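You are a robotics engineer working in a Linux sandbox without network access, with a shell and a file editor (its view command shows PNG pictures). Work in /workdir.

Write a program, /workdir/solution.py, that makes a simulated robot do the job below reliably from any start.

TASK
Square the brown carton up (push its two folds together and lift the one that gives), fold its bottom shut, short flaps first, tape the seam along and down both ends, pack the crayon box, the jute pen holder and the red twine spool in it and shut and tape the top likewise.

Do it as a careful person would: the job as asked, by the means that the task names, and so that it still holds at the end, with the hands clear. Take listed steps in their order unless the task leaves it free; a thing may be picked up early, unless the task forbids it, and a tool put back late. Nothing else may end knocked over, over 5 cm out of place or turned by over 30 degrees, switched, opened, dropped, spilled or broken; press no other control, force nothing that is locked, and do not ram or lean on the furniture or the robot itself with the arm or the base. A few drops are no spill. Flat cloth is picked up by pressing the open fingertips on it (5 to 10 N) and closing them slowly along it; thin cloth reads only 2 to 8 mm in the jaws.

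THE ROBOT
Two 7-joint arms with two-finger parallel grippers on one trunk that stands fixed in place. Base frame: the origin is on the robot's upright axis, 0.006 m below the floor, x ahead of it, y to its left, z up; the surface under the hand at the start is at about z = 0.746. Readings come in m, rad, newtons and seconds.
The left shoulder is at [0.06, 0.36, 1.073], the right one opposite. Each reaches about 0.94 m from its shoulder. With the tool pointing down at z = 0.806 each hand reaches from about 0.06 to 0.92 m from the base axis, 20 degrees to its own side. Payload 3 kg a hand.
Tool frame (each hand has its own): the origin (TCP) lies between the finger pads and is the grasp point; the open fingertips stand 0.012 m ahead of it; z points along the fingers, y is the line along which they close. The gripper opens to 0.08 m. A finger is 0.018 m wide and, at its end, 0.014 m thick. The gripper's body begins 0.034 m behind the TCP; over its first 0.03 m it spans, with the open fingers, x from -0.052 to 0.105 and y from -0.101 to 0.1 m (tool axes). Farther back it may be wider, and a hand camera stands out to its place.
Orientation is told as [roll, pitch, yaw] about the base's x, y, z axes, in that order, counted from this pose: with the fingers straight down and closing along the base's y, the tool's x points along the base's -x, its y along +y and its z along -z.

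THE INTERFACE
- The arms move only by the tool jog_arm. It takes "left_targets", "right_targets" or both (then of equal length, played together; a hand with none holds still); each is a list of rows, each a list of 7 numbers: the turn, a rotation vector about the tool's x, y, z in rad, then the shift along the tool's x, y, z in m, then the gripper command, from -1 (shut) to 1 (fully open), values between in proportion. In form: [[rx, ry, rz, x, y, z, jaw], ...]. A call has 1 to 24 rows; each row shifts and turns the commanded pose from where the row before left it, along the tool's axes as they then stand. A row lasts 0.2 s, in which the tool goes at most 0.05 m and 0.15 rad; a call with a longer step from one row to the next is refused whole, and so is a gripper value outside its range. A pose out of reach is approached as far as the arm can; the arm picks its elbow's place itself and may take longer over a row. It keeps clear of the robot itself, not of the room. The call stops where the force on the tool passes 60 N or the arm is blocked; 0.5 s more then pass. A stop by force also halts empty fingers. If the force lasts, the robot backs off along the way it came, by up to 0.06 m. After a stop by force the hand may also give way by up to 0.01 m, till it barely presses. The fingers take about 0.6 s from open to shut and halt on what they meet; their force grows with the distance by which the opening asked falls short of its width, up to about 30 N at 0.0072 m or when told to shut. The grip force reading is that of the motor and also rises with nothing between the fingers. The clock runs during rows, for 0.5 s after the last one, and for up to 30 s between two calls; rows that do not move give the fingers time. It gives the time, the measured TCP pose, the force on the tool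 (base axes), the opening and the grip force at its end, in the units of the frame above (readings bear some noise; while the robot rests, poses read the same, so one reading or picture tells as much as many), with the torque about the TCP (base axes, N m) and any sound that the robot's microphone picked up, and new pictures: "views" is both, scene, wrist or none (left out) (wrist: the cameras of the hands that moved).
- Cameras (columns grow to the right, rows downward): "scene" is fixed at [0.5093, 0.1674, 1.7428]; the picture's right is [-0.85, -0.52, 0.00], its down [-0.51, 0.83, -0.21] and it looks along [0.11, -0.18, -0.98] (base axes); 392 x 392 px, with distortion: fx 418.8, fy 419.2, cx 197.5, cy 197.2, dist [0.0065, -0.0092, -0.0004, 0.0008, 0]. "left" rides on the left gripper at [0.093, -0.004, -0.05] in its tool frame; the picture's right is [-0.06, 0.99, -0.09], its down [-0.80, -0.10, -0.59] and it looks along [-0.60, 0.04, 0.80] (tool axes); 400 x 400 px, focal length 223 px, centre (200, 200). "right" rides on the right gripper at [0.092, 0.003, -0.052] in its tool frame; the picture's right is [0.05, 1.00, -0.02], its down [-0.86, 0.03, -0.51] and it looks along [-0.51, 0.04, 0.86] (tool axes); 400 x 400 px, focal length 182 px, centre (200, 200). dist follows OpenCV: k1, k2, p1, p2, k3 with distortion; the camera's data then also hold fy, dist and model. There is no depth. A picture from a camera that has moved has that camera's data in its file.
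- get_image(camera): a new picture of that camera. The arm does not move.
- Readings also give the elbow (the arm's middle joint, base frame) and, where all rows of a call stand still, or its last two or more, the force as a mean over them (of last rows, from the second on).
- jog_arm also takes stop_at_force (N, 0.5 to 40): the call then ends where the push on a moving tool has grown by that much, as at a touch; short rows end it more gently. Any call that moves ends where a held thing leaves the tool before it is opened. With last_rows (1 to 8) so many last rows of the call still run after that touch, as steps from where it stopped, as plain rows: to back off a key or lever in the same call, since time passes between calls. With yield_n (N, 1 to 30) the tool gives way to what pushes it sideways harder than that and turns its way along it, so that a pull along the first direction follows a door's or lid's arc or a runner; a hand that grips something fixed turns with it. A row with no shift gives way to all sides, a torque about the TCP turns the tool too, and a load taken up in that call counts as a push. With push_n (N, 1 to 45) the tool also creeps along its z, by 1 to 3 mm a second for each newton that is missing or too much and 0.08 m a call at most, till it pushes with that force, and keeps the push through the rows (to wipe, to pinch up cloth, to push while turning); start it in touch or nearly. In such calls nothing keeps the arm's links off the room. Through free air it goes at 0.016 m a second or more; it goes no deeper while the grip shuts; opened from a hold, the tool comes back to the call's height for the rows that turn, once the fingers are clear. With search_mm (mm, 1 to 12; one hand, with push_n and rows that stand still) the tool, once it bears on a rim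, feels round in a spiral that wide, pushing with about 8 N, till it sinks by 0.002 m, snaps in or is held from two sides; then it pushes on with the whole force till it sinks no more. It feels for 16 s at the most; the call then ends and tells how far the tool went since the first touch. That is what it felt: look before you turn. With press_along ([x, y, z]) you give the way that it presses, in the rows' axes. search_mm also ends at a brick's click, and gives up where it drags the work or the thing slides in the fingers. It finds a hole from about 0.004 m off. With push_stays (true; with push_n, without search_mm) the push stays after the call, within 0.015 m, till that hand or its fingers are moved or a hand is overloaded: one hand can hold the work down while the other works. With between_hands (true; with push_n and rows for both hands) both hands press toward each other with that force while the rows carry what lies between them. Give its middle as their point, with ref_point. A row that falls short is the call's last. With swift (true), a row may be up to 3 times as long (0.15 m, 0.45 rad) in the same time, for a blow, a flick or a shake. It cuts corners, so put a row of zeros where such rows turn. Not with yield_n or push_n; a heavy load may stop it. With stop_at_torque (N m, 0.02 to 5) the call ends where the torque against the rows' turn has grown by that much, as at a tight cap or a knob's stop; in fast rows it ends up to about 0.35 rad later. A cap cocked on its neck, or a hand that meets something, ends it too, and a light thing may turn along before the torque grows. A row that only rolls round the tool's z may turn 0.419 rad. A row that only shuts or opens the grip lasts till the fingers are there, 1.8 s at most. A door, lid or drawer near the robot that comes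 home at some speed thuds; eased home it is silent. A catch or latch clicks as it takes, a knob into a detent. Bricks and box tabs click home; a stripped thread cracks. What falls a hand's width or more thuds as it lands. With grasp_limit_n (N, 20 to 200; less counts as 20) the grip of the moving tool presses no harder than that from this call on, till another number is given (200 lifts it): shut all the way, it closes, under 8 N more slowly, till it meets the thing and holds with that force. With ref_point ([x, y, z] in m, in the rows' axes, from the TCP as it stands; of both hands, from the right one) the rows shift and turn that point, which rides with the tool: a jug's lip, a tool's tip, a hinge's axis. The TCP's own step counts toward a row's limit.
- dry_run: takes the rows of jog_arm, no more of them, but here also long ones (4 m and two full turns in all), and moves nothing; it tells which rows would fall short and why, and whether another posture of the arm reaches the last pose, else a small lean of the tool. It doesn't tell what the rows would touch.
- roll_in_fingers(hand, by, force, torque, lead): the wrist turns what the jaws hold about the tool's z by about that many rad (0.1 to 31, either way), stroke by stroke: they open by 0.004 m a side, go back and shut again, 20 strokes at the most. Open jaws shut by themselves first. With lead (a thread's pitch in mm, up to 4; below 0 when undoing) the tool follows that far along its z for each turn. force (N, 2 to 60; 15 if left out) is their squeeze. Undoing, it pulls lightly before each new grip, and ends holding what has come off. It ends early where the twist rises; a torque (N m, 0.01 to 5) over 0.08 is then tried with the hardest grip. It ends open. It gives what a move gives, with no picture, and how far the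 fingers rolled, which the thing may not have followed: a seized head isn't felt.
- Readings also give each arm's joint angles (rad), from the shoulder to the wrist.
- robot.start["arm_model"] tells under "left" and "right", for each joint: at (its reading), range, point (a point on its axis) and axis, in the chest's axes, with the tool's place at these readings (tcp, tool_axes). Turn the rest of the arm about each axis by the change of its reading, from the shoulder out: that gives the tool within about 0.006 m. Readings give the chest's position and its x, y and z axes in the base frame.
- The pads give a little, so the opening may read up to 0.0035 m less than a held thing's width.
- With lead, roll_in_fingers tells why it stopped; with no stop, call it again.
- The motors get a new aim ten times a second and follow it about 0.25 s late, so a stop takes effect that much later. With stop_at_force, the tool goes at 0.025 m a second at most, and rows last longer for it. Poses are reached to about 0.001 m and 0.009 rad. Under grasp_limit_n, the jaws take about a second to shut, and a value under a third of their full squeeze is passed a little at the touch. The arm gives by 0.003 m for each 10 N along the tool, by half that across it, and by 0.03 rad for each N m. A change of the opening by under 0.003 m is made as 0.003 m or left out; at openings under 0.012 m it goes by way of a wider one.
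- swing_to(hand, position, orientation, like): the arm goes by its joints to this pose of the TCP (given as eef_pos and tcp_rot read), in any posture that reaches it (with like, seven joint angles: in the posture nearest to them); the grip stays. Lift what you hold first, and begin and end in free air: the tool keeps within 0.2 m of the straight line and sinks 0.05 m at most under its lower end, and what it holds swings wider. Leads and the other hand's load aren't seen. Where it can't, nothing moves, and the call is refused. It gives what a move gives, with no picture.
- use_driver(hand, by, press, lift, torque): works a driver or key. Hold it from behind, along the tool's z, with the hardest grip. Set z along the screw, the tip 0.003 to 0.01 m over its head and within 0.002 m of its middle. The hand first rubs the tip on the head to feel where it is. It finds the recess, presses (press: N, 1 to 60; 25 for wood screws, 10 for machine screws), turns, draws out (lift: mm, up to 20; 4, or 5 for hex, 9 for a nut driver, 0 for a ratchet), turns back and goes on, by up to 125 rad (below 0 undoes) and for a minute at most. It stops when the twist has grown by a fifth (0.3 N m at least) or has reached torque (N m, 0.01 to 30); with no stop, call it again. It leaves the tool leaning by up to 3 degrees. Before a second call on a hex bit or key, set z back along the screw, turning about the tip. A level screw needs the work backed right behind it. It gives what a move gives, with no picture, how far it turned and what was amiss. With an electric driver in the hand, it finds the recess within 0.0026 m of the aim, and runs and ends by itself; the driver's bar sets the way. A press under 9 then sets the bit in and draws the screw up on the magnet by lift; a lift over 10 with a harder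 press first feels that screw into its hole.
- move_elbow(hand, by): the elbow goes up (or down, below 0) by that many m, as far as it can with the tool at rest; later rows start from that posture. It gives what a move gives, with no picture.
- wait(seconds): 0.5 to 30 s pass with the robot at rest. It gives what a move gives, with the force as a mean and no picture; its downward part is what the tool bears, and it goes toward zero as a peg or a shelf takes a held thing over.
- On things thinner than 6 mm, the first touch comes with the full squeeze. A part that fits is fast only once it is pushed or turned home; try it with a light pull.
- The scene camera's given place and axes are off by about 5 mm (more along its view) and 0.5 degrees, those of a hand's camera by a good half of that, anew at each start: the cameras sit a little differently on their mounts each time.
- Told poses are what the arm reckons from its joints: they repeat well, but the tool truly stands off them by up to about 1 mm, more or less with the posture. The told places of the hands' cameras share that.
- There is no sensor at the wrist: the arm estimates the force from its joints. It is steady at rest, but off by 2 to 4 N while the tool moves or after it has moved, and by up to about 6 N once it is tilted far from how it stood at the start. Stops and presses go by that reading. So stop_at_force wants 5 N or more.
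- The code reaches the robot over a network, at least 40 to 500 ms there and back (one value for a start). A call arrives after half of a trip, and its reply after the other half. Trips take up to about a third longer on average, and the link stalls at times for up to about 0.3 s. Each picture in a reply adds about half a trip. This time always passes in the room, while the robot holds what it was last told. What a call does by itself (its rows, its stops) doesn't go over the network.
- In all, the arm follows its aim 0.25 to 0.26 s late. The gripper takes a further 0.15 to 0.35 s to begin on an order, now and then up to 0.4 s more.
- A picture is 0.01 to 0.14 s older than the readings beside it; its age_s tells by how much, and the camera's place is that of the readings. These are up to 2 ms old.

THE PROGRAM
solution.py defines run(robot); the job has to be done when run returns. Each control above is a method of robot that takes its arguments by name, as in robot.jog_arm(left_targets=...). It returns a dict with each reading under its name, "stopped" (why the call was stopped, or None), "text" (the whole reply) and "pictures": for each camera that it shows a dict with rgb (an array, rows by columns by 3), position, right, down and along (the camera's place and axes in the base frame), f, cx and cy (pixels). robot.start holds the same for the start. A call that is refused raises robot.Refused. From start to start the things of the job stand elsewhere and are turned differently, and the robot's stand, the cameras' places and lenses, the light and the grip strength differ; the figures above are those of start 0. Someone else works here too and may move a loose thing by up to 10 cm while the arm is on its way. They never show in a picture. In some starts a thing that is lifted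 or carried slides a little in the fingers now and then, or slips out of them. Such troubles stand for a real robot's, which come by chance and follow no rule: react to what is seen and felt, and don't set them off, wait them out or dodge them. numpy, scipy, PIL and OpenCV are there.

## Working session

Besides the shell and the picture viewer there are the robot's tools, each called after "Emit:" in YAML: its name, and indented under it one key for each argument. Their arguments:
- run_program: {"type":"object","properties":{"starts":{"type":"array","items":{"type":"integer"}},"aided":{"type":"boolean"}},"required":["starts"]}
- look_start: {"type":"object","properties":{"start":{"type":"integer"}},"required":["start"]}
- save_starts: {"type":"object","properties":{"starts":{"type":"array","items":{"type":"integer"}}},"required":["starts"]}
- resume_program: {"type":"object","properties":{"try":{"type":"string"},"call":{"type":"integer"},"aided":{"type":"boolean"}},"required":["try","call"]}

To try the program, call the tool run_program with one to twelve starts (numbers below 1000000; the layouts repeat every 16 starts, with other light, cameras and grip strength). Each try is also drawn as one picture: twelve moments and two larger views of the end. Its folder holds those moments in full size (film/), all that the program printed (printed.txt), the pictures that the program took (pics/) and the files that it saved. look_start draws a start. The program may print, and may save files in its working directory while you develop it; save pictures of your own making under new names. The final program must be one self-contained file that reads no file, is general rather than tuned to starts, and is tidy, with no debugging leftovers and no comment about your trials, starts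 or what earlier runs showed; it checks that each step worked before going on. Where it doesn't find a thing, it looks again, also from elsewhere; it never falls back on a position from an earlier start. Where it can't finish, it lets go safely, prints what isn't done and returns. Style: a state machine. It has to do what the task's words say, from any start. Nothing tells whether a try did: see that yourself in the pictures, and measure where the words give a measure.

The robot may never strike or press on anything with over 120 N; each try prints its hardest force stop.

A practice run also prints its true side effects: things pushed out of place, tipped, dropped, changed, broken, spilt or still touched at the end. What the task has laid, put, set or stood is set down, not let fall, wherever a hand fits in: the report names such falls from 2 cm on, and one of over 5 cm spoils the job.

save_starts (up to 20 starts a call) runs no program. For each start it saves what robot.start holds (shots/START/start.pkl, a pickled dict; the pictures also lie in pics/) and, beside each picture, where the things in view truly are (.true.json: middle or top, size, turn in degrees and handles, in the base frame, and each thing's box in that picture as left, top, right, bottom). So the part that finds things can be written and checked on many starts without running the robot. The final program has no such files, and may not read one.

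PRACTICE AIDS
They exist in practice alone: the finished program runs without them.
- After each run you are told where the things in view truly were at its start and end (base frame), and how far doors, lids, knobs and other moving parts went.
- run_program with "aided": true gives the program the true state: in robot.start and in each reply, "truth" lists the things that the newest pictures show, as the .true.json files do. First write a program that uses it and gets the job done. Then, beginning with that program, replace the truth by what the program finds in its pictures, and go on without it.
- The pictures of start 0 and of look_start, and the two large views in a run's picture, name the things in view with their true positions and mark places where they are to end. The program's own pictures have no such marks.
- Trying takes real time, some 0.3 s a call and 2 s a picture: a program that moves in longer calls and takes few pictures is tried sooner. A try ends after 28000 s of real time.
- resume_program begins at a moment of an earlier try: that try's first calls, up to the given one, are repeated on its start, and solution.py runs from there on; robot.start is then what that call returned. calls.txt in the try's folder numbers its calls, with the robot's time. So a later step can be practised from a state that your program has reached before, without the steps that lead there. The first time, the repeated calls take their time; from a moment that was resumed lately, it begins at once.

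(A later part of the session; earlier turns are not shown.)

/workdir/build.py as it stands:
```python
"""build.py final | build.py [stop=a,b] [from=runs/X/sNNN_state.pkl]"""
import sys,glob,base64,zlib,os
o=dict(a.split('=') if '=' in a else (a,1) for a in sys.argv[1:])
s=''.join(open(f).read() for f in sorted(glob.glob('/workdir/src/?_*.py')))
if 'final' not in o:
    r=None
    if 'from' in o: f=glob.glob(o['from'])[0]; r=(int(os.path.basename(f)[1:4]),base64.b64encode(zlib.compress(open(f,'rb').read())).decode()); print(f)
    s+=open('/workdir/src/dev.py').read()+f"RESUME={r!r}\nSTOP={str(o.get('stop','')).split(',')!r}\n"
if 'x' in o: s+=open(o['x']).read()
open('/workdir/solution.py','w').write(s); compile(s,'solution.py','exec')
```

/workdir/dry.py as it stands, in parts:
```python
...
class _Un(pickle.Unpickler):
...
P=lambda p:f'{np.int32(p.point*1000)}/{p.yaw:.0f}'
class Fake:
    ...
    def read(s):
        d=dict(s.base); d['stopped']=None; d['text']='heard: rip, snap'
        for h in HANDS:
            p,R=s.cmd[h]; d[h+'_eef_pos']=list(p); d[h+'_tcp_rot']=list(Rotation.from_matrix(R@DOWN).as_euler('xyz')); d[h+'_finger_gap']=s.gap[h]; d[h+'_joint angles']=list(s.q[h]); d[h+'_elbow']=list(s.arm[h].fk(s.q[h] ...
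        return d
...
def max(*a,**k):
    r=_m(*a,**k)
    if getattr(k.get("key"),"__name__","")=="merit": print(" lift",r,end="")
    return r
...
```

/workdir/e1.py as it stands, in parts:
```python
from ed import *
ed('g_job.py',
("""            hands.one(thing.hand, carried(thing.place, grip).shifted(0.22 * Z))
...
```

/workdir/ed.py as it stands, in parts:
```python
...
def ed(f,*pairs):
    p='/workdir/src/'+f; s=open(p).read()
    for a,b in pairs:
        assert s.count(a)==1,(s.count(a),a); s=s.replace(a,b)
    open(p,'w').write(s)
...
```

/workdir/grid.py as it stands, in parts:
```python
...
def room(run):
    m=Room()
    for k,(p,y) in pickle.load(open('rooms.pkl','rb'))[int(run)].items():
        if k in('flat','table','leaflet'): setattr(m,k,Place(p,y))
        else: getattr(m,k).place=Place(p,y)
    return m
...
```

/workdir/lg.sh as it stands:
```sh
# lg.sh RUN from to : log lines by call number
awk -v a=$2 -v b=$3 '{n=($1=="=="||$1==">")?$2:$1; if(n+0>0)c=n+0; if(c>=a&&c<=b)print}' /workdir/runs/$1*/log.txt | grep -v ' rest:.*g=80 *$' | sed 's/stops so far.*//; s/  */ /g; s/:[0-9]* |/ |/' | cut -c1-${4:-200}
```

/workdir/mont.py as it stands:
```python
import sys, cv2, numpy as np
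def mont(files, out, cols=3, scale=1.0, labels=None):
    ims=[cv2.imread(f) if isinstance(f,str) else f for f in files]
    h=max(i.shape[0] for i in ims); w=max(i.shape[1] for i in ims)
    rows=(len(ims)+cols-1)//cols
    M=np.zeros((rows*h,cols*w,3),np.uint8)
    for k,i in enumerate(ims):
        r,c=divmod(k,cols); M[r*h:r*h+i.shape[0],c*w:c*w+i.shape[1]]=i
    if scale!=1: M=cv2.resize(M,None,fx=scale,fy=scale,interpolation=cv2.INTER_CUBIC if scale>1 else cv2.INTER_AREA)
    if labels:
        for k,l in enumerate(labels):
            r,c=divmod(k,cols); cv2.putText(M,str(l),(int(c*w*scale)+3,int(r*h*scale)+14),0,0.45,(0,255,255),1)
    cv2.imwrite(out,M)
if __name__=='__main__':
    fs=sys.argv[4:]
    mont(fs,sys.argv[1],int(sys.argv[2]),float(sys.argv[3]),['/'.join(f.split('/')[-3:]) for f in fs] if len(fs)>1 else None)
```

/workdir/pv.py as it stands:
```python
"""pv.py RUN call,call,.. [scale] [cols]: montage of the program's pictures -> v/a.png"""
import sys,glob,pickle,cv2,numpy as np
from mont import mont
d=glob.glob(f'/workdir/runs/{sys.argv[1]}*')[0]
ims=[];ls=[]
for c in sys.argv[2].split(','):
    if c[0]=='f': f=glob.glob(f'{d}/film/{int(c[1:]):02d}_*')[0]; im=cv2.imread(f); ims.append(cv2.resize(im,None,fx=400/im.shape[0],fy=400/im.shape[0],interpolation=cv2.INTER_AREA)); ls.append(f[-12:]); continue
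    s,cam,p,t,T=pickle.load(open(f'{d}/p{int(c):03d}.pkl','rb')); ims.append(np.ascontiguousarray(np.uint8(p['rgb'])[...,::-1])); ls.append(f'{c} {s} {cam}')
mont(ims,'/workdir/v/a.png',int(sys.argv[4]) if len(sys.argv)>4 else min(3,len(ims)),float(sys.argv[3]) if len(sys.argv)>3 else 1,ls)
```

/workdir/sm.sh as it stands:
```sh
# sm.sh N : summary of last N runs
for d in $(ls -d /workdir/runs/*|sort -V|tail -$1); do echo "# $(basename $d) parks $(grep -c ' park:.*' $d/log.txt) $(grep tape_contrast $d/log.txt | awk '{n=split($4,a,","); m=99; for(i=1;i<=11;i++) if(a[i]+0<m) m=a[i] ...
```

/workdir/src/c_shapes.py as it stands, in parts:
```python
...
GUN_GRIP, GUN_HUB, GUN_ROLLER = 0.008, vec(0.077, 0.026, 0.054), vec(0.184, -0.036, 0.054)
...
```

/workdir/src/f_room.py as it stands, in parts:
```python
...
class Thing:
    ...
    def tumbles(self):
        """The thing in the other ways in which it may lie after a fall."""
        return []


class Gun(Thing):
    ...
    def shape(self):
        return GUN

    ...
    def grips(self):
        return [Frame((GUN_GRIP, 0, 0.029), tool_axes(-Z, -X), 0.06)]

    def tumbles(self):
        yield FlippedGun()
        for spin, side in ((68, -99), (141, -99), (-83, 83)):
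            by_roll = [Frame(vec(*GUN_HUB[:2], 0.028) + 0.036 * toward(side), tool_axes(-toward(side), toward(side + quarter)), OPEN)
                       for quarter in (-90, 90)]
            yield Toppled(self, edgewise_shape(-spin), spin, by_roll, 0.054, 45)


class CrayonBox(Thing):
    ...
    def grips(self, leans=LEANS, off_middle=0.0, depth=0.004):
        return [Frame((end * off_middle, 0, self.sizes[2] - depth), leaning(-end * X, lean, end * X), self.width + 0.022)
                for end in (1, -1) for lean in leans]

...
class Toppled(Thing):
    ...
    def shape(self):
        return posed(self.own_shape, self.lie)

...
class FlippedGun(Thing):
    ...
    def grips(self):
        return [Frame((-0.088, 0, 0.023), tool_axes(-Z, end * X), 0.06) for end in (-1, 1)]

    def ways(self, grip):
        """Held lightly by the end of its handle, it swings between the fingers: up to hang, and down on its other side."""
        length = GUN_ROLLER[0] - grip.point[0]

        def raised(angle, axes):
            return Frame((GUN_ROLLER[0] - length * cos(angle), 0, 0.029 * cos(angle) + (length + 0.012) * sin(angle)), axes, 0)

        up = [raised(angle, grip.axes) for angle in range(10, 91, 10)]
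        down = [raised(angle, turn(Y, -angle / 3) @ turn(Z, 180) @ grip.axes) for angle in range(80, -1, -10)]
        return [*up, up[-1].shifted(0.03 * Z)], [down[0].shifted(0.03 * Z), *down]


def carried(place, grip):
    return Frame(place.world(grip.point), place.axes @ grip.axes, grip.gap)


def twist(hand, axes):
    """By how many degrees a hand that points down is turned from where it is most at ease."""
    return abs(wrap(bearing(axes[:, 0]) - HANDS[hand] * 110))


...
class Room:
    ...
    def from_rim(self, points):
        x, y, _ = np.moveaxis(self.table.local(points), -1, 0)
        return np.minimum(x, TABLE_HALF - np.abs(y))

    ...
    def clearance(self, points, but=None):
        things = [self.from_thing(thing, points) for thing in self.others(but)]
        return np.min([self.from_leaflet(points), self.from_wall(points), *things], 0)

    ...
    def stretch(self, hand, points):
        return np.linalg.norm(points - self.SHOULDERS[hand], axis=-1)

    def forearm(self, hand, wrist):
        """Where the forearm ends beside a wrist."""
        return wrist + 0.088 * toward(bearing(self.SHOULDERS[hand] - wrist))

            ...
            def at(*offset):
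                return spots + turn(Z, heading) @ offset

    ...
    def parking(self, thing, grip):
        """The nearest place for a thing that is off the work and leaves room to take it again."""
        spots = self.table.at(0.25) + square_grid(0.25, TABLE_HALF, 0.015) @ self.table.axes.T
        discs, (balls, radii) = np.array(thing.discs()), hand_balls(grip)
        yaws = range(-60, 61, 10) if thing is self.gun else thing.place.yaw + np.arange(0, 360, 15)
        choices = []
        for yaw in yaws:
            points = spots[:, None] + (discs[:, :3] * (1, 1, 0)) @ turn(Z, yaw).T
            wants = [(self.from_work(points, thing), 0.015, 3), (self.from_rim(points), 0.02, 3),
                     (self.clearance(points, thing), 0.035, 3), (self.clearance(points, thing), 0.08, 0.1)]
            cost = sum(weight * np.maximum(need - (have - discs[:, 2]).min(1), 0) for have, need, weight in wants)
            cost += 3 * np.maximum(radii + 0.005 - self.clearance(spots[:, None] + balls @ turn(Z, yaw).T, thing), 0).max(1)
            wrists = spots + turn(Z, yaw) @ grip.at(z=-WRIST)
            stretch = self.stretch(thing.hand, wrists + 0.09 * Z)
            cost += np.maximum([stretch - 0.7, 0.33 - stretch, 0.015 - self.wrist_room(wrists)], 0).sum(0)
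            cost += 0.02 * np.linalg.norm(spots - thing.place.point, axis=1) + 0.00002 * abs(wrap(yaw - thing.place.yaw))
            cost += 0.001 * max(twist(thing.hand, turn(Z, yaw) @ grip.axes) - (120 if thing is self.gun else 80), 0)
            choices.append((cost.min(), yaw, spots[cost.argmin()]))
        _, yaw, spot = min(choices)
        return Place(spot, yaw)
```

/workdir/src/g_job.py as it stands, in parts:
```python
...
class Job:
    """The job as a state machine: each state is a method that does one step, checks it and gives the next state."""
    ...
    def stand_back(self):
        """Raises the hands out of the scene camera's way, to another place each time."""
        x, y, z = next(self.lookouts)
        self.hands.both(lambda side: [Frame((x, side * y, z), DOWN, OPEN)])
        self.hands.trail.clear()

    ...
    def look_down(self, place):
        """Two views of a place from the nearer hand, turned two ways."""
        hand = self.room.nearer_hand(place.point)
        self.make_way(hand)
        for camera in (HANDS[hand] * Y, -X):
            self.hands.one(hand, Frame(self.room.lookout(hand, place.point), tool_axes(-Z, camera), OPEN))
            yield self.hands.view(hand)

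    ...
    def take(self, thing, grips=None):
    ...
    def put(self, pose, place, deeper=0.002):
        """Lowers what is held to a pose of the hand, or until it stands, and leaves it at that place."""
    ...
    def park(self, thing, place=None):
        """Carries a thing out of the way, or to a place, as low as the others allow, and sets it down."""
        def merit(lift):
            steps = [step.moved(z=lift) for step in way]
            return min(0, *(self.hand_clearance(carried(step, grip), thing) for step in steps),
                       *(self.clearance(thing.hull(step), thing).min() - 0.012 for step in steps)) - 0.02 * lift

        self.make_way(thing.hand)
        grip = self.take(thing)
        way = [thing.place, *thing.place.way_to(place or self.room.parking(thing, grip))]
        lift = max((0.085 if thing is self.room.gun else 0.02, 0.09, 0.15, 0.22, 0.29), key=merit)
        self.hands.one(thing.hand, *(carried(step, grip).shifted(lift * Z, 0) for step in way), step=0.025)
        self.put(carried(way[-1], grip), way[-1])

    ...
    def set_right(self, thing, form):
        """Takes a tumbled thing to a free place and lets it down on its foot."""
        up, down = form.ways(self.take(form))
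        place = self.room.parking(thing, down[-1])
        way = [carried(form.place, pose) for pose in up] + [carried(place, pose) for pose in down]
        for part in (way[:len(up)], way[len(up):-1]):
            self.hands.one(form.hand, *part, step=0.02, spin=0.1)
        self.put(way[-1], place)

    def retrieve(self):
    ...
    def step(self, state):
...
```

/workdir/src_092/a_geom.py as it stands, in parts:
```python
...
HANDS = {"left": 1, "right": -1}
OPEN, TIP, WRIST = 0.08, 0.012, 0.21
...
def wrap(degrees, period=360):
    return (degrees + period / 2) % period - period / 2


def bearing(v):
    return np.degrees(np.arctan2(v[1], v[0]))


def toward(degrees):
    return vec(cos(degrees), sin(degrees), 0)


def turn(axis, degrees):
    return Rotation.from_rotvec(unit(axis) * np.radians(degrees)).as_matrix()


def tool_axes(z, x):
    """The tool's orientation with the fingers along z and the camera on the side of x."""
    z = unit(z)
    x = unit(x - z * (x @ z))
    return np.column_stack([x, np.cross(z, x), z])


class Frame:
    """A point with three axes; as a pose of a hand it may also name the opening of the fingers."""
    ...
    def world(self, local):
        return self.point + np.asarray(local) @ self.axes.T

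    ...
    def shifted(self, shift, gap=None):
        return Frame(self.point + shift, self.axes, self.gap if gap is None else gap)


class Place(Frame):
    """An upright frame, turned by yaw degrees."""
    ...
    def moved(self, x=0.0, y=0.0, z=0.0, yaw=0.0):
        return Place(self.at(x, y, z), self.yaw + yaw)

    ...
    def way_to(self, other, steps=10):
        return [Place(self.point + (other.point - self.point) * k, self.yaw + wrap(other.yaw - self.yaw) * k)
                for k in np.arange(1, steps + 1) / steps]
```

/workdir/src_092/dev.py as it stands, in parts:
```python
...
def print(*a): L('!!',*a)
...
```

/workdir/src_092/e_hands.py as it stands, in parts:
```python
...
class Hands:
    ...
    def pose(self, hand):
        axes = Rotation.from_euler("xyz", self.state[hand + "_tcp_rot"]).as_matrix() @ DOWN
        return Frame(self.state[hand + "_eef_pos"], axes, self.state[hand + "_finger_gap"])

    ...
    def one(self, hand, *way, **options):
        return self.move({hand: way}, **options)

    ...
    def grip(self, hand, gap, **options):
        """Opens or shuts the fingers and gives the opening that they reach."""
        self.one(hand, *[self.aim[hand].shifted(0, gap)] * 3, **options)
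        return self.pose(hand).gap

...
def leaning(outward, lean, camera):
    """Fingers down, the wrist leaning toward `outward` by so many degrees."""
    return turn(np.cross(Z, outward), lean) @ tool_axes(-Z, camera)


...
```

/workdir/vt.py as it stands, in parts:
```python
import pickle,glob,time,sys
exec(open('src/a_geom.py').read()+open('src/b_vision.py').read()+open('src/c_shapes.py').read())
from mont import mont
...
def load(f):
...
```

```bash
cd /workdir && nproc && cat > gdrop.py <<'E'
"""gdrop.py LAYOUT [count]: drop the gun at random poses near its carry path and dry-run the recovery"""
import sys,copy,dry
from dry import *
n=int(sys.argv[1]); N=int(sys.argv[2]) if len(sys.argv)>2 else 30
f=sorted(x for x in glob.glob('runs/*/s0[01]*_feel_table.pkl') if int(x.split('start')[1].split('/')[0])%16==n and x[5:8]>='049')
import builtins; dry.max=builtins.max; max=builtins.max; out=[]; dry.print=lambda *a,**k: out.append(' '.join(map(str,a)))
R=Fake(); j=Job(R); j.room=dry._Un(open(f[-1],'rb')).load()[1]['room']; R.job=j; j.room.backed=1; j.stand_back(); R.base={k:v for k,v in R.base.items() if k!='pictures'}; R.start=R.read(); j.hands.state=R.start
st=j.feel_table
while st.__name__!='tape': st=st()
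cur={}
def hunt(j,t):
    t.place=cur.pop('place',t.place)
    list(j.look_down(t.place)); j.hands.trail.clear(); form=[t,*t.tumbles()][cur['form']]; form.place=t.place; return form
Job.hunt=hunt
sr=Job.set_right
def set_right(j,t,form): sr(j,t,form); cur['form']=0; t.place=form.place
Job.set_right=set_right
pk=Job.park
def park(j,t,*a,**k): pk(j,t,*a,**k); out.append('parked'); j.room.gun.place=t.place if t.name=='tape gun' else j.room.gun.place
Job.park=park
rng=np.random.default_rng(n); j.lookouts=None; m=j.room
path=[m.gun.place.at(.08),j.carton.place.at(0,-.27),j.carton.place.at(.1,-.1)]
done=0
while done<N:
    u=rng.uniform(-.6,1.5); i=int(max(u,0)); c=path[i]+(path[i+1]-path[i])*(max(u,0)-i)+np.r_[rng.normal(0,.09,2),0]
    fi=rng.choice(5,p=[.35,.35,.15,.05,.1]); form=[m.gun,*m.gun.tumbles()][fi]; yaw=rng.uniform(-180,180)
    pts=form.shape(); pts=pts[pts[:,6]>=0][:,:3]; pl=Place(c,yaw); pl=pl.moved(*(-pts.mean(0)[:2])); W=pl.world(pts)
    if j.clearance(W,form).min()<.003 or m.from_rim(c)<.01: continue
    done+=1
    k=copy.deepcopy(j); k.lookouts=cycle([(0.36, 0.27, 1.2)]); out.clear(); k.hands.robot.worst={}; cur.update(form=fi,place=pl); k.lost=k.room.gun; s=k.recover
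    for i in range(30):
        s=k.step(s)
        if s is None or s.__name__=='fold_long': break
    ok=s is not None and i<29
    if ok:
        try: k.take(k.room.gun,k.room.gun.working_grips)
        except Setback as e: ok=False; out.append('final take '+str(e))
    w=[f'{q}={v*1000:.0f}@{x}' for q,(v,x) in k.hands.robot.worst.items() if v<(-.02 if 'sill' in q else -.013 if 'leaf' in q else -.006)]
    print(n,'form',fi,P(pl),'ok' if ok else 'FAIL '+out[-1],'parks',out.count('parked'),'setbacks',len(out)-out.count('parked'),*w,flush=True)
E
time (for n in $(seq 0 15); do (OMP_NUM_THREADS=1 python3 gdrop.py $n 20 > /tmp/gd$n.txt 2>&1) & done; wait); cat /tmp/gd*.txt | awk '{k=$3; t[k]++; if($0~/FAIL/) f[k]++} END{for(k in t) print k,t[k],f[k]}'; cat /tmp/gd*.txt | grep FAIL | sed 's/.*FAIL//; s/parks.*//' | sort | uniq -c
```

```text
2
0 115 20
1 98 18
2 47 5
3 25 3
4 35 2
      8  final take the tape gun is out of reach 
     40  retrieve: the tape gun is out of reach 
real	2m41.621s
user	5m14.307s
sys	0m1.341s
```

```bash
cd /workdir && cat /tmp/gd*.txt | grep FAIL | sed 's/the tape gun is//; s/  */ /g' | sort -k3,3 -s | cut -c1-100; echo; cat /tmp/gd*.txt | grep " ok " | grep "@" | sed 's/  */ /g' | cut -c1-130 | head -40
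```

```text
1 form 0 [ 559 -312 746]/169 FAIL final take out of reach parks 1 setbacks 1 rIK=-212@park:11
10 form 0 [ 608 -298 734]/-131 FAIL final take out of reach parks 1 setbacks 1 rIK=-241@park:11
11 form 0 [ 736 -211 734]/-130 FAIL final take out of reach parks 1 setbacks 1 rIK=-419@park:11
11 form 0 [ 852 -385 734]/86 FAIL retrieve: out of reach parks 0 setbacks 4
12 form 0 [ 868 -245 738]/-54 FAIL retrieve: out of reach parks 0 setbacks 4
12 form 0 [ 898 -386 738]/-160 FAIL retrieve: out of reach parks 0 setbacks 4
13 form 0 [ 548 -225 746]/-167 FAIL retrieve: out of reach parks 0 setbacks 4
14 form 0 [ 733 -495 738]/-169 FAIL retrieve: out of reach parks 0 setbacks 4
14 form 0 [ 576 -163 738]/-153 FAIL retrieve: out of reach parks 0 setbacks 4
15 form 0 [ 754 -112 730]/-104 FAIL retrieve: out of reach parks 0 setbacks 4
2 form 0 [ 591 -288 734]/-166 FAIL retrieve: out of reach parks 0 setbacks 4
3 form 0 [ 978 -332 734]/141 FAIL retrieve: out of reach parks 0 setbacks 4
3 form 0 [ 912 -295 734]/-21 FAIL retrieve: out of reach parks 0 setbacks 4
4 form 0 [560 -98 730]/39 FAIL retrieve: out of reach parks 0 setbacks 4
5 form 0 [ 434 -259 742]/-161 FAIL retrieve: out of reach parks 0 setbacks 4
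5 form 0 [ 707 -364 742]/176 FAIL final take out of reach parks 1 setbacks 1 rIK=-464@park:11
6 form 0 [ 406 -209 730]/165 FAIL final take out of reach parks 1 setbacks 1 rIK=-227@rest:5
6 form 0 [ 641 -278 730]/134 FAIL final take out of reach parks 1 setbacks 1 rIK=-355@park:11
7 form 0 [ 551 -338 734]/-166 FAIL final take out of reach parks 1 setbacks 1 rIK=-241@park:11
8 form 0 [ 569 -621 730]/-144 FAIL final take out of reach parks 1 setbacks 1 rIK=-312@park:11
10 form 1 [ 870 -296 734]/164 FAIL retrieve: out of reach parks 0 setbacks 4
10 form 1 [ 669 -365 734]/9 FAIL retrieve: out of reach parks 0 setbacks 4 rIK=-246@rest:5
10 form 1 [ 803 -287 734]/-175 FAIL retrieve: out of reach parks 0 setbacks 4
10 form 1 [ 860 -296 734]/-88 FAIL retrieve: out of reach parks 0 setbacks 4
11 form 1 [ 817 -249 734]/146 FAIL retrieve: out of reach parks 0 setbacks 4
11 form 1 [ 918 -496 734]/58 FAIL retrieve: out of reach parks 0 setbacks 4
12 form 1 [ 911 -274 738]/-151 FAIL retrieve: out of reach parks 0 setbacks 4
12 form 1 [ 804 -337 738]/-136 FAIL retrieve: out of reach parks 0 setbacks 4
12 form 1 [ 886 -366 738]/106 FAIL retrieve: out of reach parks 0 setbacks 4
12 form 1 [ 951 -344 738]/-0 FAIL retrieve: out of reach parks 0 setbacks 4
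14 form 1 [ 727 -254 738]/179 FAIL retrieve: out of reach parks 0 setbacks 4
15 form 1 [ 825 -307 730]/171 FAIL retrieve: out of reach parks 0 setbacks 4
15 form 1 [ 793 -192 730]/151 FAIL retrieve: out of reach parks 0 setbacks 4
3 form 1 [ 807 -317 734]/-173 FAIL retrieve: out of reach parks 0 setbacks 4
4 form 1 [ 545 -188 730]/-50 FAIL retrieve: out of reach parks 0 setbacks 4
4 form 1 [ 868 -442 730]/-94 FAIL retrieve: out of reach parks 0 setbacks 4
7 form 1 [ 272 -364 734]/5 FAIL retrieve: out of reach parks 0 setbacks 4
9 form 1 [ 361 -305 738]/56 FAIL retrieve: out of reach parks 0 setbacks 4 lwall=-143@make_way:3 lsi
1 form 2 [ 775 -387 746]/41 FAIL retrieve: out of reach parks 0 setbacks 4
10 form 2 [ 730 -304 734]/99 FAIL retrieve: out of reach parks 0 setbacks 4
12 form 2 [ 762 -262 738]/145 FAIL retrieve: out of reach parks 0 setbacks 4
14 form 2 [ 748 -243 738]/59 FAIL retrieve: out of reach parks 0 setbacks 4
5 form 2 [ 472 -374 742]/-125 FAIL retrieve: out of reach parks 0 setbacks 4 rIK=-226@look_down:5
13 form 3 [ 907 -537 746]/-12 FAIL retrieve: out of reach parks 0 setbacks 4
7 form 3 [ 495 -168 734]/51 FAIL retrieve: out of reach parks 0 setbacks 4
8 form 3 [ 452 -888 730]/-161 FAIL retrieve: out of reach parks 0 setbacks 4
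10 form 4 [ 918 -337 734]/-78 FAIL retrieve: out of reach parks 0 setbacks 4
12 form 4 [620 -86 738]/160 FAIL retrieve: out of reach parks 0 setbacks 4

0 form 1 [ 723 -172 746]/-142 ok parks 0 setbacks 0 rleaf=-23@take:6
1 form 1 [ 724 -433 746]/32 ok parks 0 setbacks 0 rIK=-36@set_right:6
11 form 3 [ 903 -241 734]/49 ok parks 0 setbacks 0 rIK=-121@set_right:6
13 form 1 [ 758 -332 746]/-16 ok parks 0 setbacks 0 rIK=-83@set_right:6
13 form 1 [ 735 -399 746]/-58 ok parks 0 setbacks 0 rIK=-13@set_right:6
14 form 2 [ 507 -310 738]/152 ok parks 0 setbacks 0 rIK=-18@put:5
14 form 3 [ 479 -263 738]/-128 ok parks 0 setbacks 0 rbody=-39@look_down:5
14 form 1 [ 741 -360 738]/-38 ok parks 0 setbacks 0 rIK=-46@set_right:6
2 form 3 [ 471 -328 734]/106 ok parks 0 setbacks 0 rIK=-44@take:3 rbody=-75@set_right:6
3 form 1 [ 729 -344 734]/-43 ok parks 0 setbacks 0 rIK=-24@set_right:6
4 form 1 [ 710 -519 730]/-59 ok parks 0 setbacks 0 rIK=-23@set_right:6
8 form 2 [ 418 -579 730]/77 ok parks 1 setbacks 0 rIK=-40@put:11
8 form 1 [ 288 -909 730]/81 ok parks 0 setbacks 0 rIK=-153@put:6
8 form 2 [ 496 -531 730]/93 ok parks 1 setbacks 0 rIK=-40@put:11
9 form 2 [ 446 -317 738]/78 ok parks 0 setbacks 0 lwall=-143@make_way:3 lsill=-36@make_way:3
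9 form 0 [ 478 -163 738]/-23 ok parks 1 setbacks 0 lwall=-143@make_way:3 lsill=-36@make_way:3
9 form 2 [ 623 -421 738]/174 ok parks 0 setbacks 0 lwall=-143@make_way:3 lsill=-36@make_way:3
9 form 4 [ 612 -567 738]/138 ok parks 0 setbacks 0 lwall=-143@make_way:3 lsill=-36@make_way:3
9 form 4 [ 507 -251 738]/-148 ok parks 0 setbacks 0 lwall=-143@make_way:3 lsill=-36@make_way:3
9 form 2 [ 503 -635 738]/-110 ok parks 0 setbacks 0 lwall=-143@make_way:3 lsill=-36@make_way:3
9 form 0 [ 585 -393 738]/-99 ok parks 0 setbacks 0 lwall=-143@make_way:3 lsill=-36@make_way:3
9 form 0 [ 690 -448 738]/155 ok parks 0 setbacks 0 lwall=-143@make_way:3 lsill=-36@make_way:3
9 form 1 [ 644 -540 738]/108 ok parks 0 setbacks 0 lwall=-143@make_way:3 lsill=-36@make_way:3
9 form 0 [ 681 -527 738]/-115 ok parks 0 setbacks 0 lwall=-143@make_way:3 lsill=-36@make_way:3
9 form 1 [ 438 -381 738]/49 ok parks 0 setbacks 0 lwall=-143@make_way:3 lsill=-36@make_way:3
9 form 1 [ 540 -482 738]/-160 ok parks 0 setbacks 0 lwall=-143@make_way:3 lsill=-36@make_way:3
9 form 2 [ 625 -568 738]/38 ok parks 0 setbacks 0 lwall=-143@make_way:3 lsill=-36@make_way:3
9 form 1 [ 496 -461 738]/20 ok parks 0 setbacks 0 lwall=-143@make_way:3 lsill=-36@make_way:3
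9 form 0 [ 443 -430 738]/102 ok parks 1 setbacks 0 lwall=-143@make_way:3 lsill=-36@make_way:3
9 form 0 [ 480 -242 738]/-101 ok parks 1 setbacks 0 lwall=-143@make_way:3 lsill=-36@make_way:3
9 form 0 [ 453 -217 738]/-102 ok parks 1 setbacks 0 lwall=-143@make_way:3 lsill=-36@make_way:3
9 form 0 [ 510 -300 738]/-39 ok parks 1 setbacks 0 lwall=-143@make_way:3 lsill=-36@make_way:3
9 form 2 [ 665 -327 738]/178 ok parks 0 setbacks 0 lwall=-143@make_way:3 lsill=-36@make_way:3
```

```bash
cd /workdir && grep -n "twist(\|way_to" src/*.py | cut -c1-170 && python3 - <<'E'
from ed import *
ed('a_geom.py',('self.yaw + wrap(other.yaw - self.yaw) * k)','self.yaw + (other.yaw - self.yaw) * k)'))
ed('f_room.py',
('''        return [Frame((GUN_GRIP, 0, 0.029), tool_axes(-Z, -X), 0.06)]
''','''        return [Frame((GUN_GRIP, 0, 0.029), leaning(-X, lean, end * X), 0.06) for end, lean in ((-1, 0), (1, 0), (1, 20))]

    def working_grips(self):
        """With the camera over the handle, and only while the gun points away from the robot."""
        return self.grips()[:1] if abs(wrap(self.place.yaw - 20)) < 110 else []
'''),
('''        return [Frame((-0.088, 0, 0.023), tool_axes(-Z, end * X), 0.06) for end in (-1, 1)]
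''','''        return [Frame((-0.088, 0, 0.023), leaning(-X, lean, end * X), 0.06) for end, lean in ((-1, 0), (1, 0), (-1, -16), (1, 40))]
'''),
('''        length = GUN_ROLLER[0] - grip.point[0]
''','''        length, upright = GUN_ROLLER[0] - grip.point[0], tool_axes(-Z, grip.axes[:, 0])
'''),
('raised(angle, grip.axes) for','raised(angle, upright) for'),
('turn(Z, 180) @ grip.axes) for','turn(Z, 180) @ upright) for'),
('''    return abs(wrap(bearing(axes[:, 0]) - HANDS[hand] * 110))''','''    return wrap(bearing(axes[:, 0]) - HANDS[hand] * 110)'''),
('max(twist(thing.hand, turn(Z, yaw) @ grip.axes) - (','max(abs(twist(thing.hand, turn(Z, yaw) @ grip.axes)) - ('),
('''    def forearm(self, hand, wrist):''','''    def within_reach(self, hand, pose):
        """A pose of a hand, drawn toward its shoulder if the arm is too short for it."""
        wrist = pose.at(z=-WRIST)
        return pose.shifted(max(self.stretch(hand, wrist) - 0.76, 0) * toward(bearing(self.SHOULDERS[hand] - wrist)))

    def forearm(self, hand, wrist):'''))
ed('g_job.py',
('''        grip = self.take(thing)
        way = [thing.place, *thing.place.way_to(place or self.room.parking(thing, grip))]
''','''        grip = self.take(thing, place and thing.working_grips)
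        place = place or self.room.parking(thing, grip)
        before, after = (twist(thing.hand, end.axes @ grip.axes) for end in (thing.place, place))
        way = [thing.place, *thing.place.way_to(Place(place.point, thing.place.yaw + after - before))]
'''),
('''        way = [carried(form.place, pose) for pose in up] + [carried(place, pose) for pose in down]
        for part in (way[:len(up)], way[len(up):-1]):
            self.hands.one(form.hand, *part, step=0.02, spin=0.1)
        self.put(way[-1], place)
''','''        for at, way in ((form.place, up), (place, down[:-1])):
            self.hands.one(form.hand, *(self.room.within_reach(form.hand, carried(at, pose)) for pose in way), step=0.02, spin=0.1)
        self.put(carried(place, down[-1]), place)
'''))
E
cat > gd.sh <<'E'
for n in $(seq 0 15); do (OMP_NUM_THREADS=1 python3 gdrop.py $n 20 > /tmp/gd$n.txt 2>&1) & done; wait; cat /tmp/gd*.txt | awk '{k=$3; t[k]++; if($0~/FAIL/) f[k]++} END{for(k in t) print k,t[k],f[k]}'
cat /tmp/gd*.txt | sed 's/ lwall=-143@make_way:3 lsill=-36@make_way:3//' | grep -E "FAIL|@" | sed 's/the tape gun is//; s/retrieve://; s/  */ /g; s/ parks/ p/; s/ setbacks/ s/; s/form //' | sort -k2,2 -s | cut -c1-100
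E
bash gd.sh
```

```text
src/a_geom.py:91:    def way_to(self, other, steps=10):
src/f_room.py:150:def twist(hand, axes):
src/f_room.py:244:            way = [flat, *flat.way_to(flat.moved(yaw=yaw / 2).moved(y=-0.07 * HANDS[hand], yaw=yaw / 2))]
src/f_room.py:247:        yield list(HANDS), FOLD_GRIP, [flat, *flat.way_to(goal)]
src/f_room.py:329:            cost += 0.001 * max(twist(thing.hand, turn(Z, yaw) @ grip.axes) - (120 if thing is self.gun else 80), 0)
src/g_job.py:198:            return 30 * max(0.015 - self.hand_clearance(pose, thing), 0) + (twist(thing.hand, pose.axes) / 250) ** 2 + grip.axes[2, 2]
src/g_job.py:263:        way = [thing.place, *thing.place.way_to(place or self.room.parking(thing, grip))]
src/g_job.py:373:        through(*((at, -0.002) for at in (place, *place.way_to(work))), (work, 0.018), step=0.008)
src/g_job.py:393:        self.hands.one("right", *(carried(place, pinch) for place in carton.place.way_to(work.moved(yaw=quarter), 20)))
0 115 7
1 98 13
2 47 5
3 25 3
4 35 2
11 0 [ 852 -385 734]/86 FAIL out of reach p 0 s 4
12 0 [ 868 -245 738]/-54 FAIL out of reach p 0 s 4
12 0 [ 898 -386 738]/-160 FAIL out of reach p 0 s 4
15 0 [ 754 -112 730]/-104 FAIL out of reach p 0 s 4
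3 0 [ 978 -332 734]/141 FAIL out of reach p 0 s 4
3 0 [ 912 -295 734]/-21 FAIL out of reach p 0 s 4
4 0 [560 -98 730]/39 FAIL out of reach p 0 s 4
0 1 [ 723 -172 746]/-142 ok p 0 s 0 rleaf=-23@take:6
10 1 [ 870 -296 734]/164 FAIL out of reach p 0 s 4
10 1 [ 803 -287 734]/-175 FAIL out of reach p 0 s 4
10 1 [ 860 -296 734]/-88 FAIL out of reach p 0 s 4
11 1 [ 817 -249 734]/146 FAIL out of reach p 0 s 4
11 1 [ 918 -496 734]/58 FAIL out of reach p 0 s 4
12 1 [ 911 -274 738]/-151 FAIL out of reach p 0 s 4
12 1 [ 886 -366 738]/106 FAIL out of reach p 0 s 4
14 1 [ 727 -254 738]/179 FAIL out of reach p 0 s 4
15 1 [ 825 -307 730]/171 FAIL out of reach p 0 s 4
3 1 [ 807 -317 734]/-173 FAIL out of reach p 0 s 4
4 1 [ 545 -188 730]/-50 FAIL out of reach p 0 s 4
4 1 [ 868 -442 730]/-94 FAIL out of reach p 0 s 4
7 1 [ 272 -364 734]/5 FAIL out of reach p 0 s 4
8 1 [ 288 -909 730]/81 ok p 0 s 0 rIK=-153@put:6
1 2 [ 775 -387 746]/41 FAIL out of reach p 0 s 4
10 2 [ 730 -304 734]/99 FAIL out of reach p 0 s 4
12 2 [ 762 -262 738]/145 FAIL out of reach p 0 s 4
14 2 [ 507 -310 738]/152 ok p 0 s 0 rIK=-18@put:5
14 2 [ 748 -243 738]/59 FAIL out of reach p 0 s 4
5 2 [ 472 -374 742]/-125 FAIL out of reach p 0 s 4 rIK=-226@look_down:5
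8 2 [ 418 -579 730]/77 ok p 1 s 0 rIK=-40@put:11
8 2 [ 496 -531 730]/93 ok p 1 s 0 rIK=-40@put:11
11 3 [ 903 -241 734]/49 ok p 0 s 0 rIK=-121@set_right:5
13 3 [ 907 -537 746]/-12 FAIL out of reach p 0 s 4
14 3 [ 479 -263 738]/-128 ok p 0 s 0 rbody=-39@look_down:5
2 3 [ 471 -328 734]/106 ok p 0 s 0 rIK=-44@take:3 rbody=-75@set_right:5
7 3 [ 495 -168 734]/51 FAIL out of reach p 0 s 4
8 3 [ 452 -888 730]/-161 FAIL out of reach p 0 s 4
10 4 [ 918 -337 734]/-78 FAIL out of reach p 0 s 4
12 4 [620 -86 738]/160 FAIL out of reach p 0 s 4
```

```bash
cd /workdir && for r in 092_start104 092_start120; do echo $r; python3 - <<E
import re
L=open('runs/$r/log.txt').read().splitlines()
names={int(l.split()[0]):l.split()[1] for l in L if l.split() and l.split()[0].isdigit()}
n0=[n for n,v in names.items() if v.startswith('leave_seam')][0]
for l in open('runs/$r/joints.txt'):
    n=int(l.split()[0])
    if n0-2<=n<=n0+13: print(n,names.get(n,'-').split(':')[0],*re.findall(r'\[.*?\]',l)[2:])
E
done; python3 - <<'E'
import pickle
s=pickle.load(open('/workdir/shots/0/start.pkl','rb'))
m=s['arm_model']['right']
for j in (m['joints'] if isinstance(m,dict) and 'joints' in m else m): print(j)
E
```

```text
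092_start104
180 lay_strip [-0.445, 0.646, 0.377, 1.559, 1.274, 1.613, 1.267] [0.2998, -0.4409, 1.2791]
181 lay_strip [-0.546, 0.36, 0.393, 1.939, 1.312, 1.667, 0.881] [0.233, -0.4281, 1.3421]
182 leave_seam [-0.546, 0.361, 0.393, 1.939, 1.312, 1.669, 0.885] [0.233, -0.4281, 1.3421]
183 lay_strip [-0.63, -0.051, 0.333, 2.428, 1.316, 1.831, 0.565] [0.1262, -0.375, 1.3932]
184 - [-0.63, -0.051, 0.333, 2.428, 1.314, 1.831, 0.564] [0.1262, -0.375, 1.3932]
185 - [-0.63, -0.051, 0.333, 2.428, 1.314, 1.831, 0.564] [0.1262, -0.375, 1.3932]
186 - [-0.63, -0.051, 0.333, 2.428, 1.314, 1.831, 0.564] [0.1262, -0.375, 1.3932]
187 - [-0.63, -0.051, 0.333, 2.428, 1.314, 1.831, 0.564] [0.1262, -0.375, 1.3932]
188 lay_strip [-0.661, -0.316, 0.183, 2.85, 1.126, 1.913, -0.447] [0.053, -0.335, 1.399]
189 hold_seam [-0.661, -0.312, 0.182, 2.848, 1.126, 1.915, -0.449] [0.0527, -0.336, 1.399]
190 hold_seam [-0.66, -0.312, 0.182, 2.85, 1.126, 1.913, -0.452] [0.054, -0.3361, 1.3989]
191 lay_strip [-0.712, -0.414, 0.152, 2.944, 1.044, 1.962, -0.56] [0.029, -0.3168, 1.395]
192 push_at [-0.709, -0.304, 0.14, 2.971, 0.997, 1.874, -0.768] [0.0552, -0.3411, 1.399]
193 tape [-0.733, -0.41, 0.103, 3.019, 0.951, 1.93, -0.738] [0.0279, -0.3201, 1.3962]
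194 leave_seam [-0.733, -0.414, 0.103, 3.021, 0.953, 1.93, -0.737] [0.0273, -0.319, 1.3949]
195 retrace [-0.733, -0.41, 0.103, 3.021, 0.951, 1.93, -0.738] [0.0279, -0.32, 1.396]
092_start120
192 lay_strip [-0.449, 0.654, 0.361, 1.536, 1.306, 1.578, 1.274] [0.3009, -0.444, 1.2772]
193 lay_strip [-0.55, 0.349, 0.38, 1.951, 1.358, 1.632, 0.874] [0.2299, -0.4279, 1.3441]
194 leave_seam [-0.548, 0.349, 0.38, 1.951, 1.356, 1.632, 0.878] [0.2299, -0.4279, 1.3441]
195 lay_strip [-0.62, -0.07, 0.326, 2.452, 1.377, 1.785, 0.578] [0.1211, -0.3711, 1.3942]
196 - [-0.394, -0.068, 0.105, 2.454, 1.368, 1.772, 0.578] [0.1191, -0.375, 1.3937]
197 - [-0.394, -0.068, 0.105, 2.454, 1.37, 1.772, 0.578] [0.1191, -0.375, 1.3937]
198 - [-0.394, -0.068, 0.105, 2.454, 1.37, 1.772, 0.578] [0.1191, -0.375, 1.3937]
199 - [-0.394, -0.068, 0.105, 2.454, 1.37, 1.772, 0.578] [0.1191, -0.375, 1.3937]
200 lay_strip [-0.36, -0.351, -0.082, 2.894, 1.194, 1.789, -0.398] [0.028, -0.3551, 1.3981]
201 hold_seam [-0.36, -0.351, -0.082, 2.894, 1.194, 1.789, -0.396] [0.028, -0.3551, 1.3981]
202 hold_seam [-0.36, -0.353, -0.082, 2.894, 1.194, 1.789, -0.396] [0.028, -0.3551, 1.3981]
203 lay_strip [-0.398, -0.483, -0.126, 3.009, 1.119, 1.806, -0.471] [-0.013, -0.341, 1.3911]
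204 push_at [-0.389, -0.365, -0.147, 3.033, 1.079, 1.754, -0.709] [0.0219, -0.357, 1.3969]
205 push_at [-0.382, -0.351, -0.143, 3.021, 1.087, 1.752, -0.717] [0.0259, -0.3592, 1.398]
206 push_at [-0.379, -0.349, -0.143, 3.018, 1.091, 1.752, -0.716] [0.0271, -0.3592, 1.398]
207 push_at [-0.377, -0.34, -0.141, 3.012, 1.093, 1.752, -0.709] [0.0291, -0.36, 1.3979]
at
range
point
axis
slides
tcp
tool_axes
```

```bash
cd /workdir && python3 build.py stop=check_tape from=runs/092_start68/s154_retrieve.pkl
```

```text
runs/092_start68/s154_retrieve.pkl
```

Emit:
resume_program:
  try: "092_start68"
  call: 154
  aided: true

```text
start 68: the program ran to its end; ended at 466 s after 103 calls; force stops 0; side effects: none; picture: runs/093_start68/film.png
truly, at the start (base frame, m): brown carton middle [0.601, 0.001, 0.732], turned -69.0 degrees; crayon box middle [0.729, 0.299, 0.743], turned 104.0 degrees; brown carton inside top [0.557, -0.016, 0.809], turned -69.0 degrees; jute pen holder middle [0.537, 0.234, 0.764], turned -150.0 degrees; red twine spool middle [0.622, 0.339, 0.753], turned 15.0 degrees; brown carton back bottom flap middle [0.57, -0.172, 0.741], turned to 0.0 degrees (shut 90.0, open 0.0); brown carton front bottom flap middle [0.516, -0.032, 0.732], turned to 0.0 degrees (shut 90.0, open 0.0); brown carton left bottom flap middle [0.507, 0.002, 0.739], turned to 0.0 degrees (shut 90.0, open 0.0); brown carton back wall middle [0.655, -0.139, 0.741], turned to 178.0 degrees (shut 90.0, open 0.0); brown carton right bottom flap middle [0.586, -0.203, 0.735], turned to -0.0 degrees (shut 90.0, open 0.0); brown carton left wall middle [0.589, 0.033, 0.739], turned to 2.0 degrees (shut 90.0, open 0.0); brown carton back top flap middle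 [0.74, -0.106, 0.741], turned to 0.0 degrees (shut 90.0, open 0.0); brown carton front top flap middle [0.686, 0.033, 0.732], turned to 0.0 degrees (shut 90.0, open 0.0); brown carton left top flap middle [0.67, 0.065, 0.739], turned to 0.0 degrees (shut 90.0, open 0.0); red tape gun middle [0.677, -0.371, 0.76], turned 35.0 degrees
truly, at the end (base frame, m): brown carton middle [0.598, 0.067, 0.86], turned 172.0 degrees; crayon box middle [0.76, 0.324, 0.743], turned 89.0 degrees; brown carton inside top [0.587, -0.009, 0.907], turned 172.0 degrees; jute pen holder middle [0.506, 0.255, 0.764], turned -150.0 degrees; red twine spool middle [0.622, 0.339, 0.753], turned 15.0 degrees; red tape gun middle [0.7, -0.37, 0.76], turned 50.0 degrees; brown carton front bottom flap middle [0.593, 0.029, 0.913], turned to 90.3 degrees (shut 90.0, open 0.0); brown carton right bottom flap middle [0.511, 0.0, 0.909], turned to 90.0 degrees (shut 90.0, open 0.0); brown carton right wall middle [0.473, 0.007, 0.86], turned to 87.5 degrees (shut 90.0, open 0.0); brown carton left bottom flap middle [0.657, -0.018, 0.909], turned to 90.0 degrees (shut 90.0, open 0.0); brown carton back bottom flap middle [0.575, -0.046, 0.913], turned to 90.3 degrees (shut 90.0, open 0.0); brown carton front top flap middle [0.598, 0.067, 0.768], turned to 0.6 degrees (shut 90.0, open 0.0); brown carton left wall middle [0.695, -0.025, 0.86], turned to 87.5 degrees (shut 90.0, open 0.0); brown carton right top flap middle [0.473, 0.007, 0.772], turned to -0.0 degrees (shut 90.0, open 0.0); brown carton back wall middle [0.57, -0.084, 0.86], turned to 92.5 degrees (shut 90.0, open 0.0); brown carton back top flap middle [0.57, -0.084, 0.768], turned to 0.3 degrees (shut 90.0, open 0.0)
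truly, parts that move: brown carton back bottom flap turns from 90 (shut) to 0 (open) degrees: 0 at the start, -0.6 to 90.3 on the way, 90.3 at the end; brown carton front bottom flap turns from 90 (shut) to 0 (open) degrees: 0 at the start, 0 to 90.3 on the way, 90.3 at the end; brown carton left bottom flap turns from 90 (shut) to 0 (open) degrees: 0 at the start, 0 to 168.9 on the way, 90 at the end; brown carton back wall turns from 90 (shut) to 0 (open) degrees: 178 at the start, 82.5 to 178 on the way, 92.5 at the end; brown carton right bottom flap turns from 90 (shut) to 0 (open) degrees: -0 at the start, -0 to 165.3 on the way, 90 at the end; brown carton left wall turns from 90 (shut) to 0 (open) degrees: 2 at the start, 2 to 97.5 on the way, 87.5 at the end; brown carton back top flap turns from 90 (shut) to 0 (open) degrees: 0 at the start, -0.4 to 1 on the way, 0.3 at the end; brown carton front top flap turns from 90 (shut) to 0 (open) degrees: 0 at the start, 0 to 1.1 on the way, 0.6 at the end
```

```bash
cd /workdir && bash sm.sh 1; bash lg.sh 093_start68 166 215 150 | grep -E "take|set_right|put|hunt|park|==" | head -40; python3 build.py stop=check_tape from=runs/092_start77/s175_retrieve.pkl
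```

```text
# 093_start68 parks 0  snaps 1
    257 !! Not done: shutting and taping the bottom, packing the crayon box, packing the twine spool, packing the pen holder, shut
 168 take | r 695,-422,823 F=1,1,1 g=80 
 169 take | r 695,-422,823 F=1,0,1 g=50 
 170 set_right | r 695,-422,923 F=1,2,-5 g=50 gun:663,-433,876/19/t90
 171 set_right | r 724,-341,936 F=-1,2,-2 g=50 gun:721,-389,903/48/t45
 172 put | r 724,-341,836 F=-1,4,-2 g=50 gun:722,-388,803/48/t45 leaflet:1010,8,863/-102
 173 put | r 724,-341,814 F=0,3,-2 g=50 gun:721,-389,781/48/t45
 174 put | r 724,-340,814 F=-2,4,1 g=64 gun:720,-387,777/48/t41
 175 put | r 697,-312,1054 F=0,4,2 g=64 gun:701,-369,760/50
== 175 retrieve t=310 BB=45 FB=45 LB=89 RB=89 FT=1 LW=87
 > 180 hunt Gun 687,-411,731/50.6
== 182 recover t=319 BB=45 FB=45 LB=89 RB=89 FT=1 LW=87
== 187 fold_long t=325 BB=45 FB=45 LB=89 RB=89 FT=1 LW=87
== 196 tape t=344 BB=47 FB=47 LB=89 RB=89 BT=1 LW=87
 205 take | r 691,-406,760 F=1,1,1 g=60 
 206 take | r 691,-406,760 F=0,2,3 g=22 T=-0.04 
runs/092_start77/s175_retrieve.pkl
```

Emit:
resume_program:
  try: "092_start77"
  call: 175
  aided: true

```text
start 77: the program ran to its end; ended at 428 s after 55 calls; force stops 0; side effects: none; picture: runs/094_start77/film.png
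truly, at the start (base frame, m): brown carton middle [0.646, -0.039, 0.746], turned -77.0 degrees; crayon box middle [0.804, 0.195, 0.756], turned -46.0 degrees; brown carton inside top [0.6, -0.049, 0.822], turned -77.0 degrees; jute pen holder middle [0.722, 0.262, 0.776], turned 104.0 degrees; red twine spool middle [0.628, 0.211, 0.765], turned 102.0 degrees; brown carton back bottom flap middle [0.59, -0.205, 0.755], turned to 0.0 degrees (shut 90.0, open 0.0); brown carton right bottom flap middle [0.602, -0.239, 0.748], turned to -0.0 degrees (shut 90.0, open 0.0); brown carton back wall middle [0.679, -0.185, 0.755], turned to 178.0 degrees (shut 90.0, open 0.0); brown carton front bottom flap middle [0.557, -0.059, 0.746], turned to 0.0 degrees (shut 90.0, open 0.0); brown carton left bottom flap middle [0.553, -0.024, 0.752], turned to 0.0 degrees (shut 90.0, open 0.0); brown carton left wall middle [0.638, -0.005, 0.752], turned to 2.0 degrees (shut 90.0, open 0.0); brown carton back top flap middle [0.768, -0.165, 0.755], turned to 0.0 degrees (shut 90.0, open 0.0); brown carton front top flap middle [0.735, -0.019, 0.746], turned to 0.0 degrees (shut 90.0, open 0.0); red tape gun middle [0.675, -0.433, 0.773], turned -5.0 degrees; brown carton left top flap middle [0.724, 0.015, 0.752], turned to 0.0 degrees (shut 90.0, open 0.0)
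truly, at the end (base frame, m): brown carton middle [0.62, 0.062, 0.873], turned 168.0 degrees; crayon box middle [0.804, 0.195, 0.756], turned -46.0 degrees; brown carton inside top [0.605, -0.013, 0.92], turned 168.0 degrees; jute pen holder middle [0.581, 0.334, 0.776], turned 104.0 degrees; red twine spool middle [0.715, 0.341, 0.765], turned 102.0 degrees; red tape gun middle [0.767, -0.461, 0.771], turned -146.0 degrees; brown carton right bottom flap middle [0.529, 0.001, 0.92], turned to 92.5 degrees (shut 90.0, open 0.0); brown carton right wall middle [0.492, 0.01, 0.873], turned to 87.4 degrees (shut 90.0, open 0.0); brown carton front bottom flap middle [0.613, 0.024, 0.926], turned to 90.3 degrees (shut 90.0, open 0.0); brown carton right top flap middle [0.492, 0.01, 0.785], turned to 0.0 degrees (shut 90.0, open 0.0); brown carton back bottom flap middle [0.59, -0.05, 0.926], turned to 90.3 degrees (shut 90.0, open 0.0); brown carton back wall middle [0.583, -0.087, 0.873], turned to 92.6 degrees (shut 90.0, open 0.0)
truly, parts that move: brown carton back bottom flap turns from 90 (shut) to 0 (open) degrees: 0 at the start, -2.6 to 90.4 on the way, 90.3 at the end; brown carton right bottom flap turns from 90 (shut) to 0 (open) degrees: -0 at the start, -0 to 172 on the way, 92.5 at the end; brown carton back wall turns from 90 (shut) to 0 (open) degrees: 178 at the start, 85 to 178 on the way, 92.6 at the end; brown carton front bottom flap turns from 90 (shut) to 0 (open) degrees: 0 at the start, -2.9 to 90.3 on the way, 90.3 at the end; brown carton left bottom flap turns from 90 (shut) to 0 (open) degrees: 0 at the start, 0 to 170.8 on the way, 90.6 at the end; brown carton left wall turns from 90 (shut) to 0 (open) degrees: 2 at the start, 2 to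 95 on the way, 87.4 at the end; brown carton back top flap turns from 90 (shut) to 0 (open) degrees: 0 at the start, -0.7 to 1.2 on the way, 0.7 at the end; brown carton front top flap turns from 90 (shut) to 0 (open) degrees: 0 at the start, -0.3 to 1.5 on the way, 0.7 at the end
```

```bash
cd /workdir && bash sm.sh 1; bash lg.sh 094_start77 175 190 150 | head -30; bash lg.sh 092_start77 166 170 220; python3 pv.py 094_start77 178,180 1.5 2
```

```text
# 094_start77 parks 0  snaps 0
    181 !! retrieve: the tape gun is out of reach
    196 !! retrieve: the tape gun is out of reach
    211 !! retrieve: the tape gun is out of reach
    226 !! retrieve: the tape gun is out of reach
    230 !! Not done: shutting and taping the bottom, packing the crayon box, packing the twine spool, packing the pen holder, shut
== 175 retrieve t=352 BB=90 FB=90 LB=91 RB=92 BT=1 FT=1 LW=87 carton:620,62,873/168/t90 wall:583,-87,873/0 box:804,195,756/-46 spool:715,341,765/102 h
 176 make_way | l 350,269,1080 F=-1,-1,-2 g=80 
 177 look_down | r 580,-286,1054 F=-1,0,1 g=80 gun:767,-461,771/-146/t176
 179 look_down | r 580,-286,1054 F=0,1,0 g=80 
 > 180 find tape gun 0.24 788,-442,744/-147.2
 > 180 find tape gun 0.37 811,-453,744/-147.2
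 > 180 find tape gun 0.29 729,-437,744/112.5
 > 180 find tape gun 0.12 525,-109,744/19.7
 > 180 find tape gun 0.24 764,-502,744/-64.2
 > 180 hunt FlippedGun 811,-453,744/-147.2
 181 make_way | l 350,269,1080 F=-2,-1,-2 g=80 
 dry right hand would fall short: row 1, 2 (row 1: joint 7 at its end (1 is at the shoulder); short by 0.006 m and 0.035 rad; another posture of the a
!! retrieve: the tape gun is out of reach
 183 retrace | l 350,269,1080 F=-2,-1,-2 g=80 
 184 let_go | l 350,270,1094 F=-2,-2,-2 g=80 
 185 let_go | r 580,-286,1094 F=-1,0,0 g=80 
== 185 recover t=365 BB=90 FB=90 LB=91 RB=92 BT=1 FT=1 LW=87
 > 190 fitted 0.34 along 599,-14,744/-12.2 (90, 87, 48, 45) skew 2 moved 0,0 err -2,-2
== 190 retrieve t=369 BB=90 FB=90 LB=91 RB=92 BT=1 FT=1 LW=87
 166 lay_strip | r 380,36,1049 F=-1,0,-4 g=22 T=0.27 gun:414,29,1031/-13/t90
 167 leave_seam | l 584,236,1048 F=0,-3,0 g=60 
 168 tape | r 583,-291,1173 e=-57,156,120 r=112 F=0,0,1 g=0 thud row 15 (right hand): the held thing left the tool; the comma 
!! tape: stopped in row 15 (right hand): the held thing left the tool; the commanded pose is now the measured one
 169 let_go | l 585,236,1048 F=-1,-2,-2 g=60 
 170 let_go | r 583,-291,1173 F=0,0,1 g=0 
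== 170 recover t=344 BB=90 FB=90 LB=91 RB=92 BT=1 FT=1 LW=87 wall:583,-87,873/0
```

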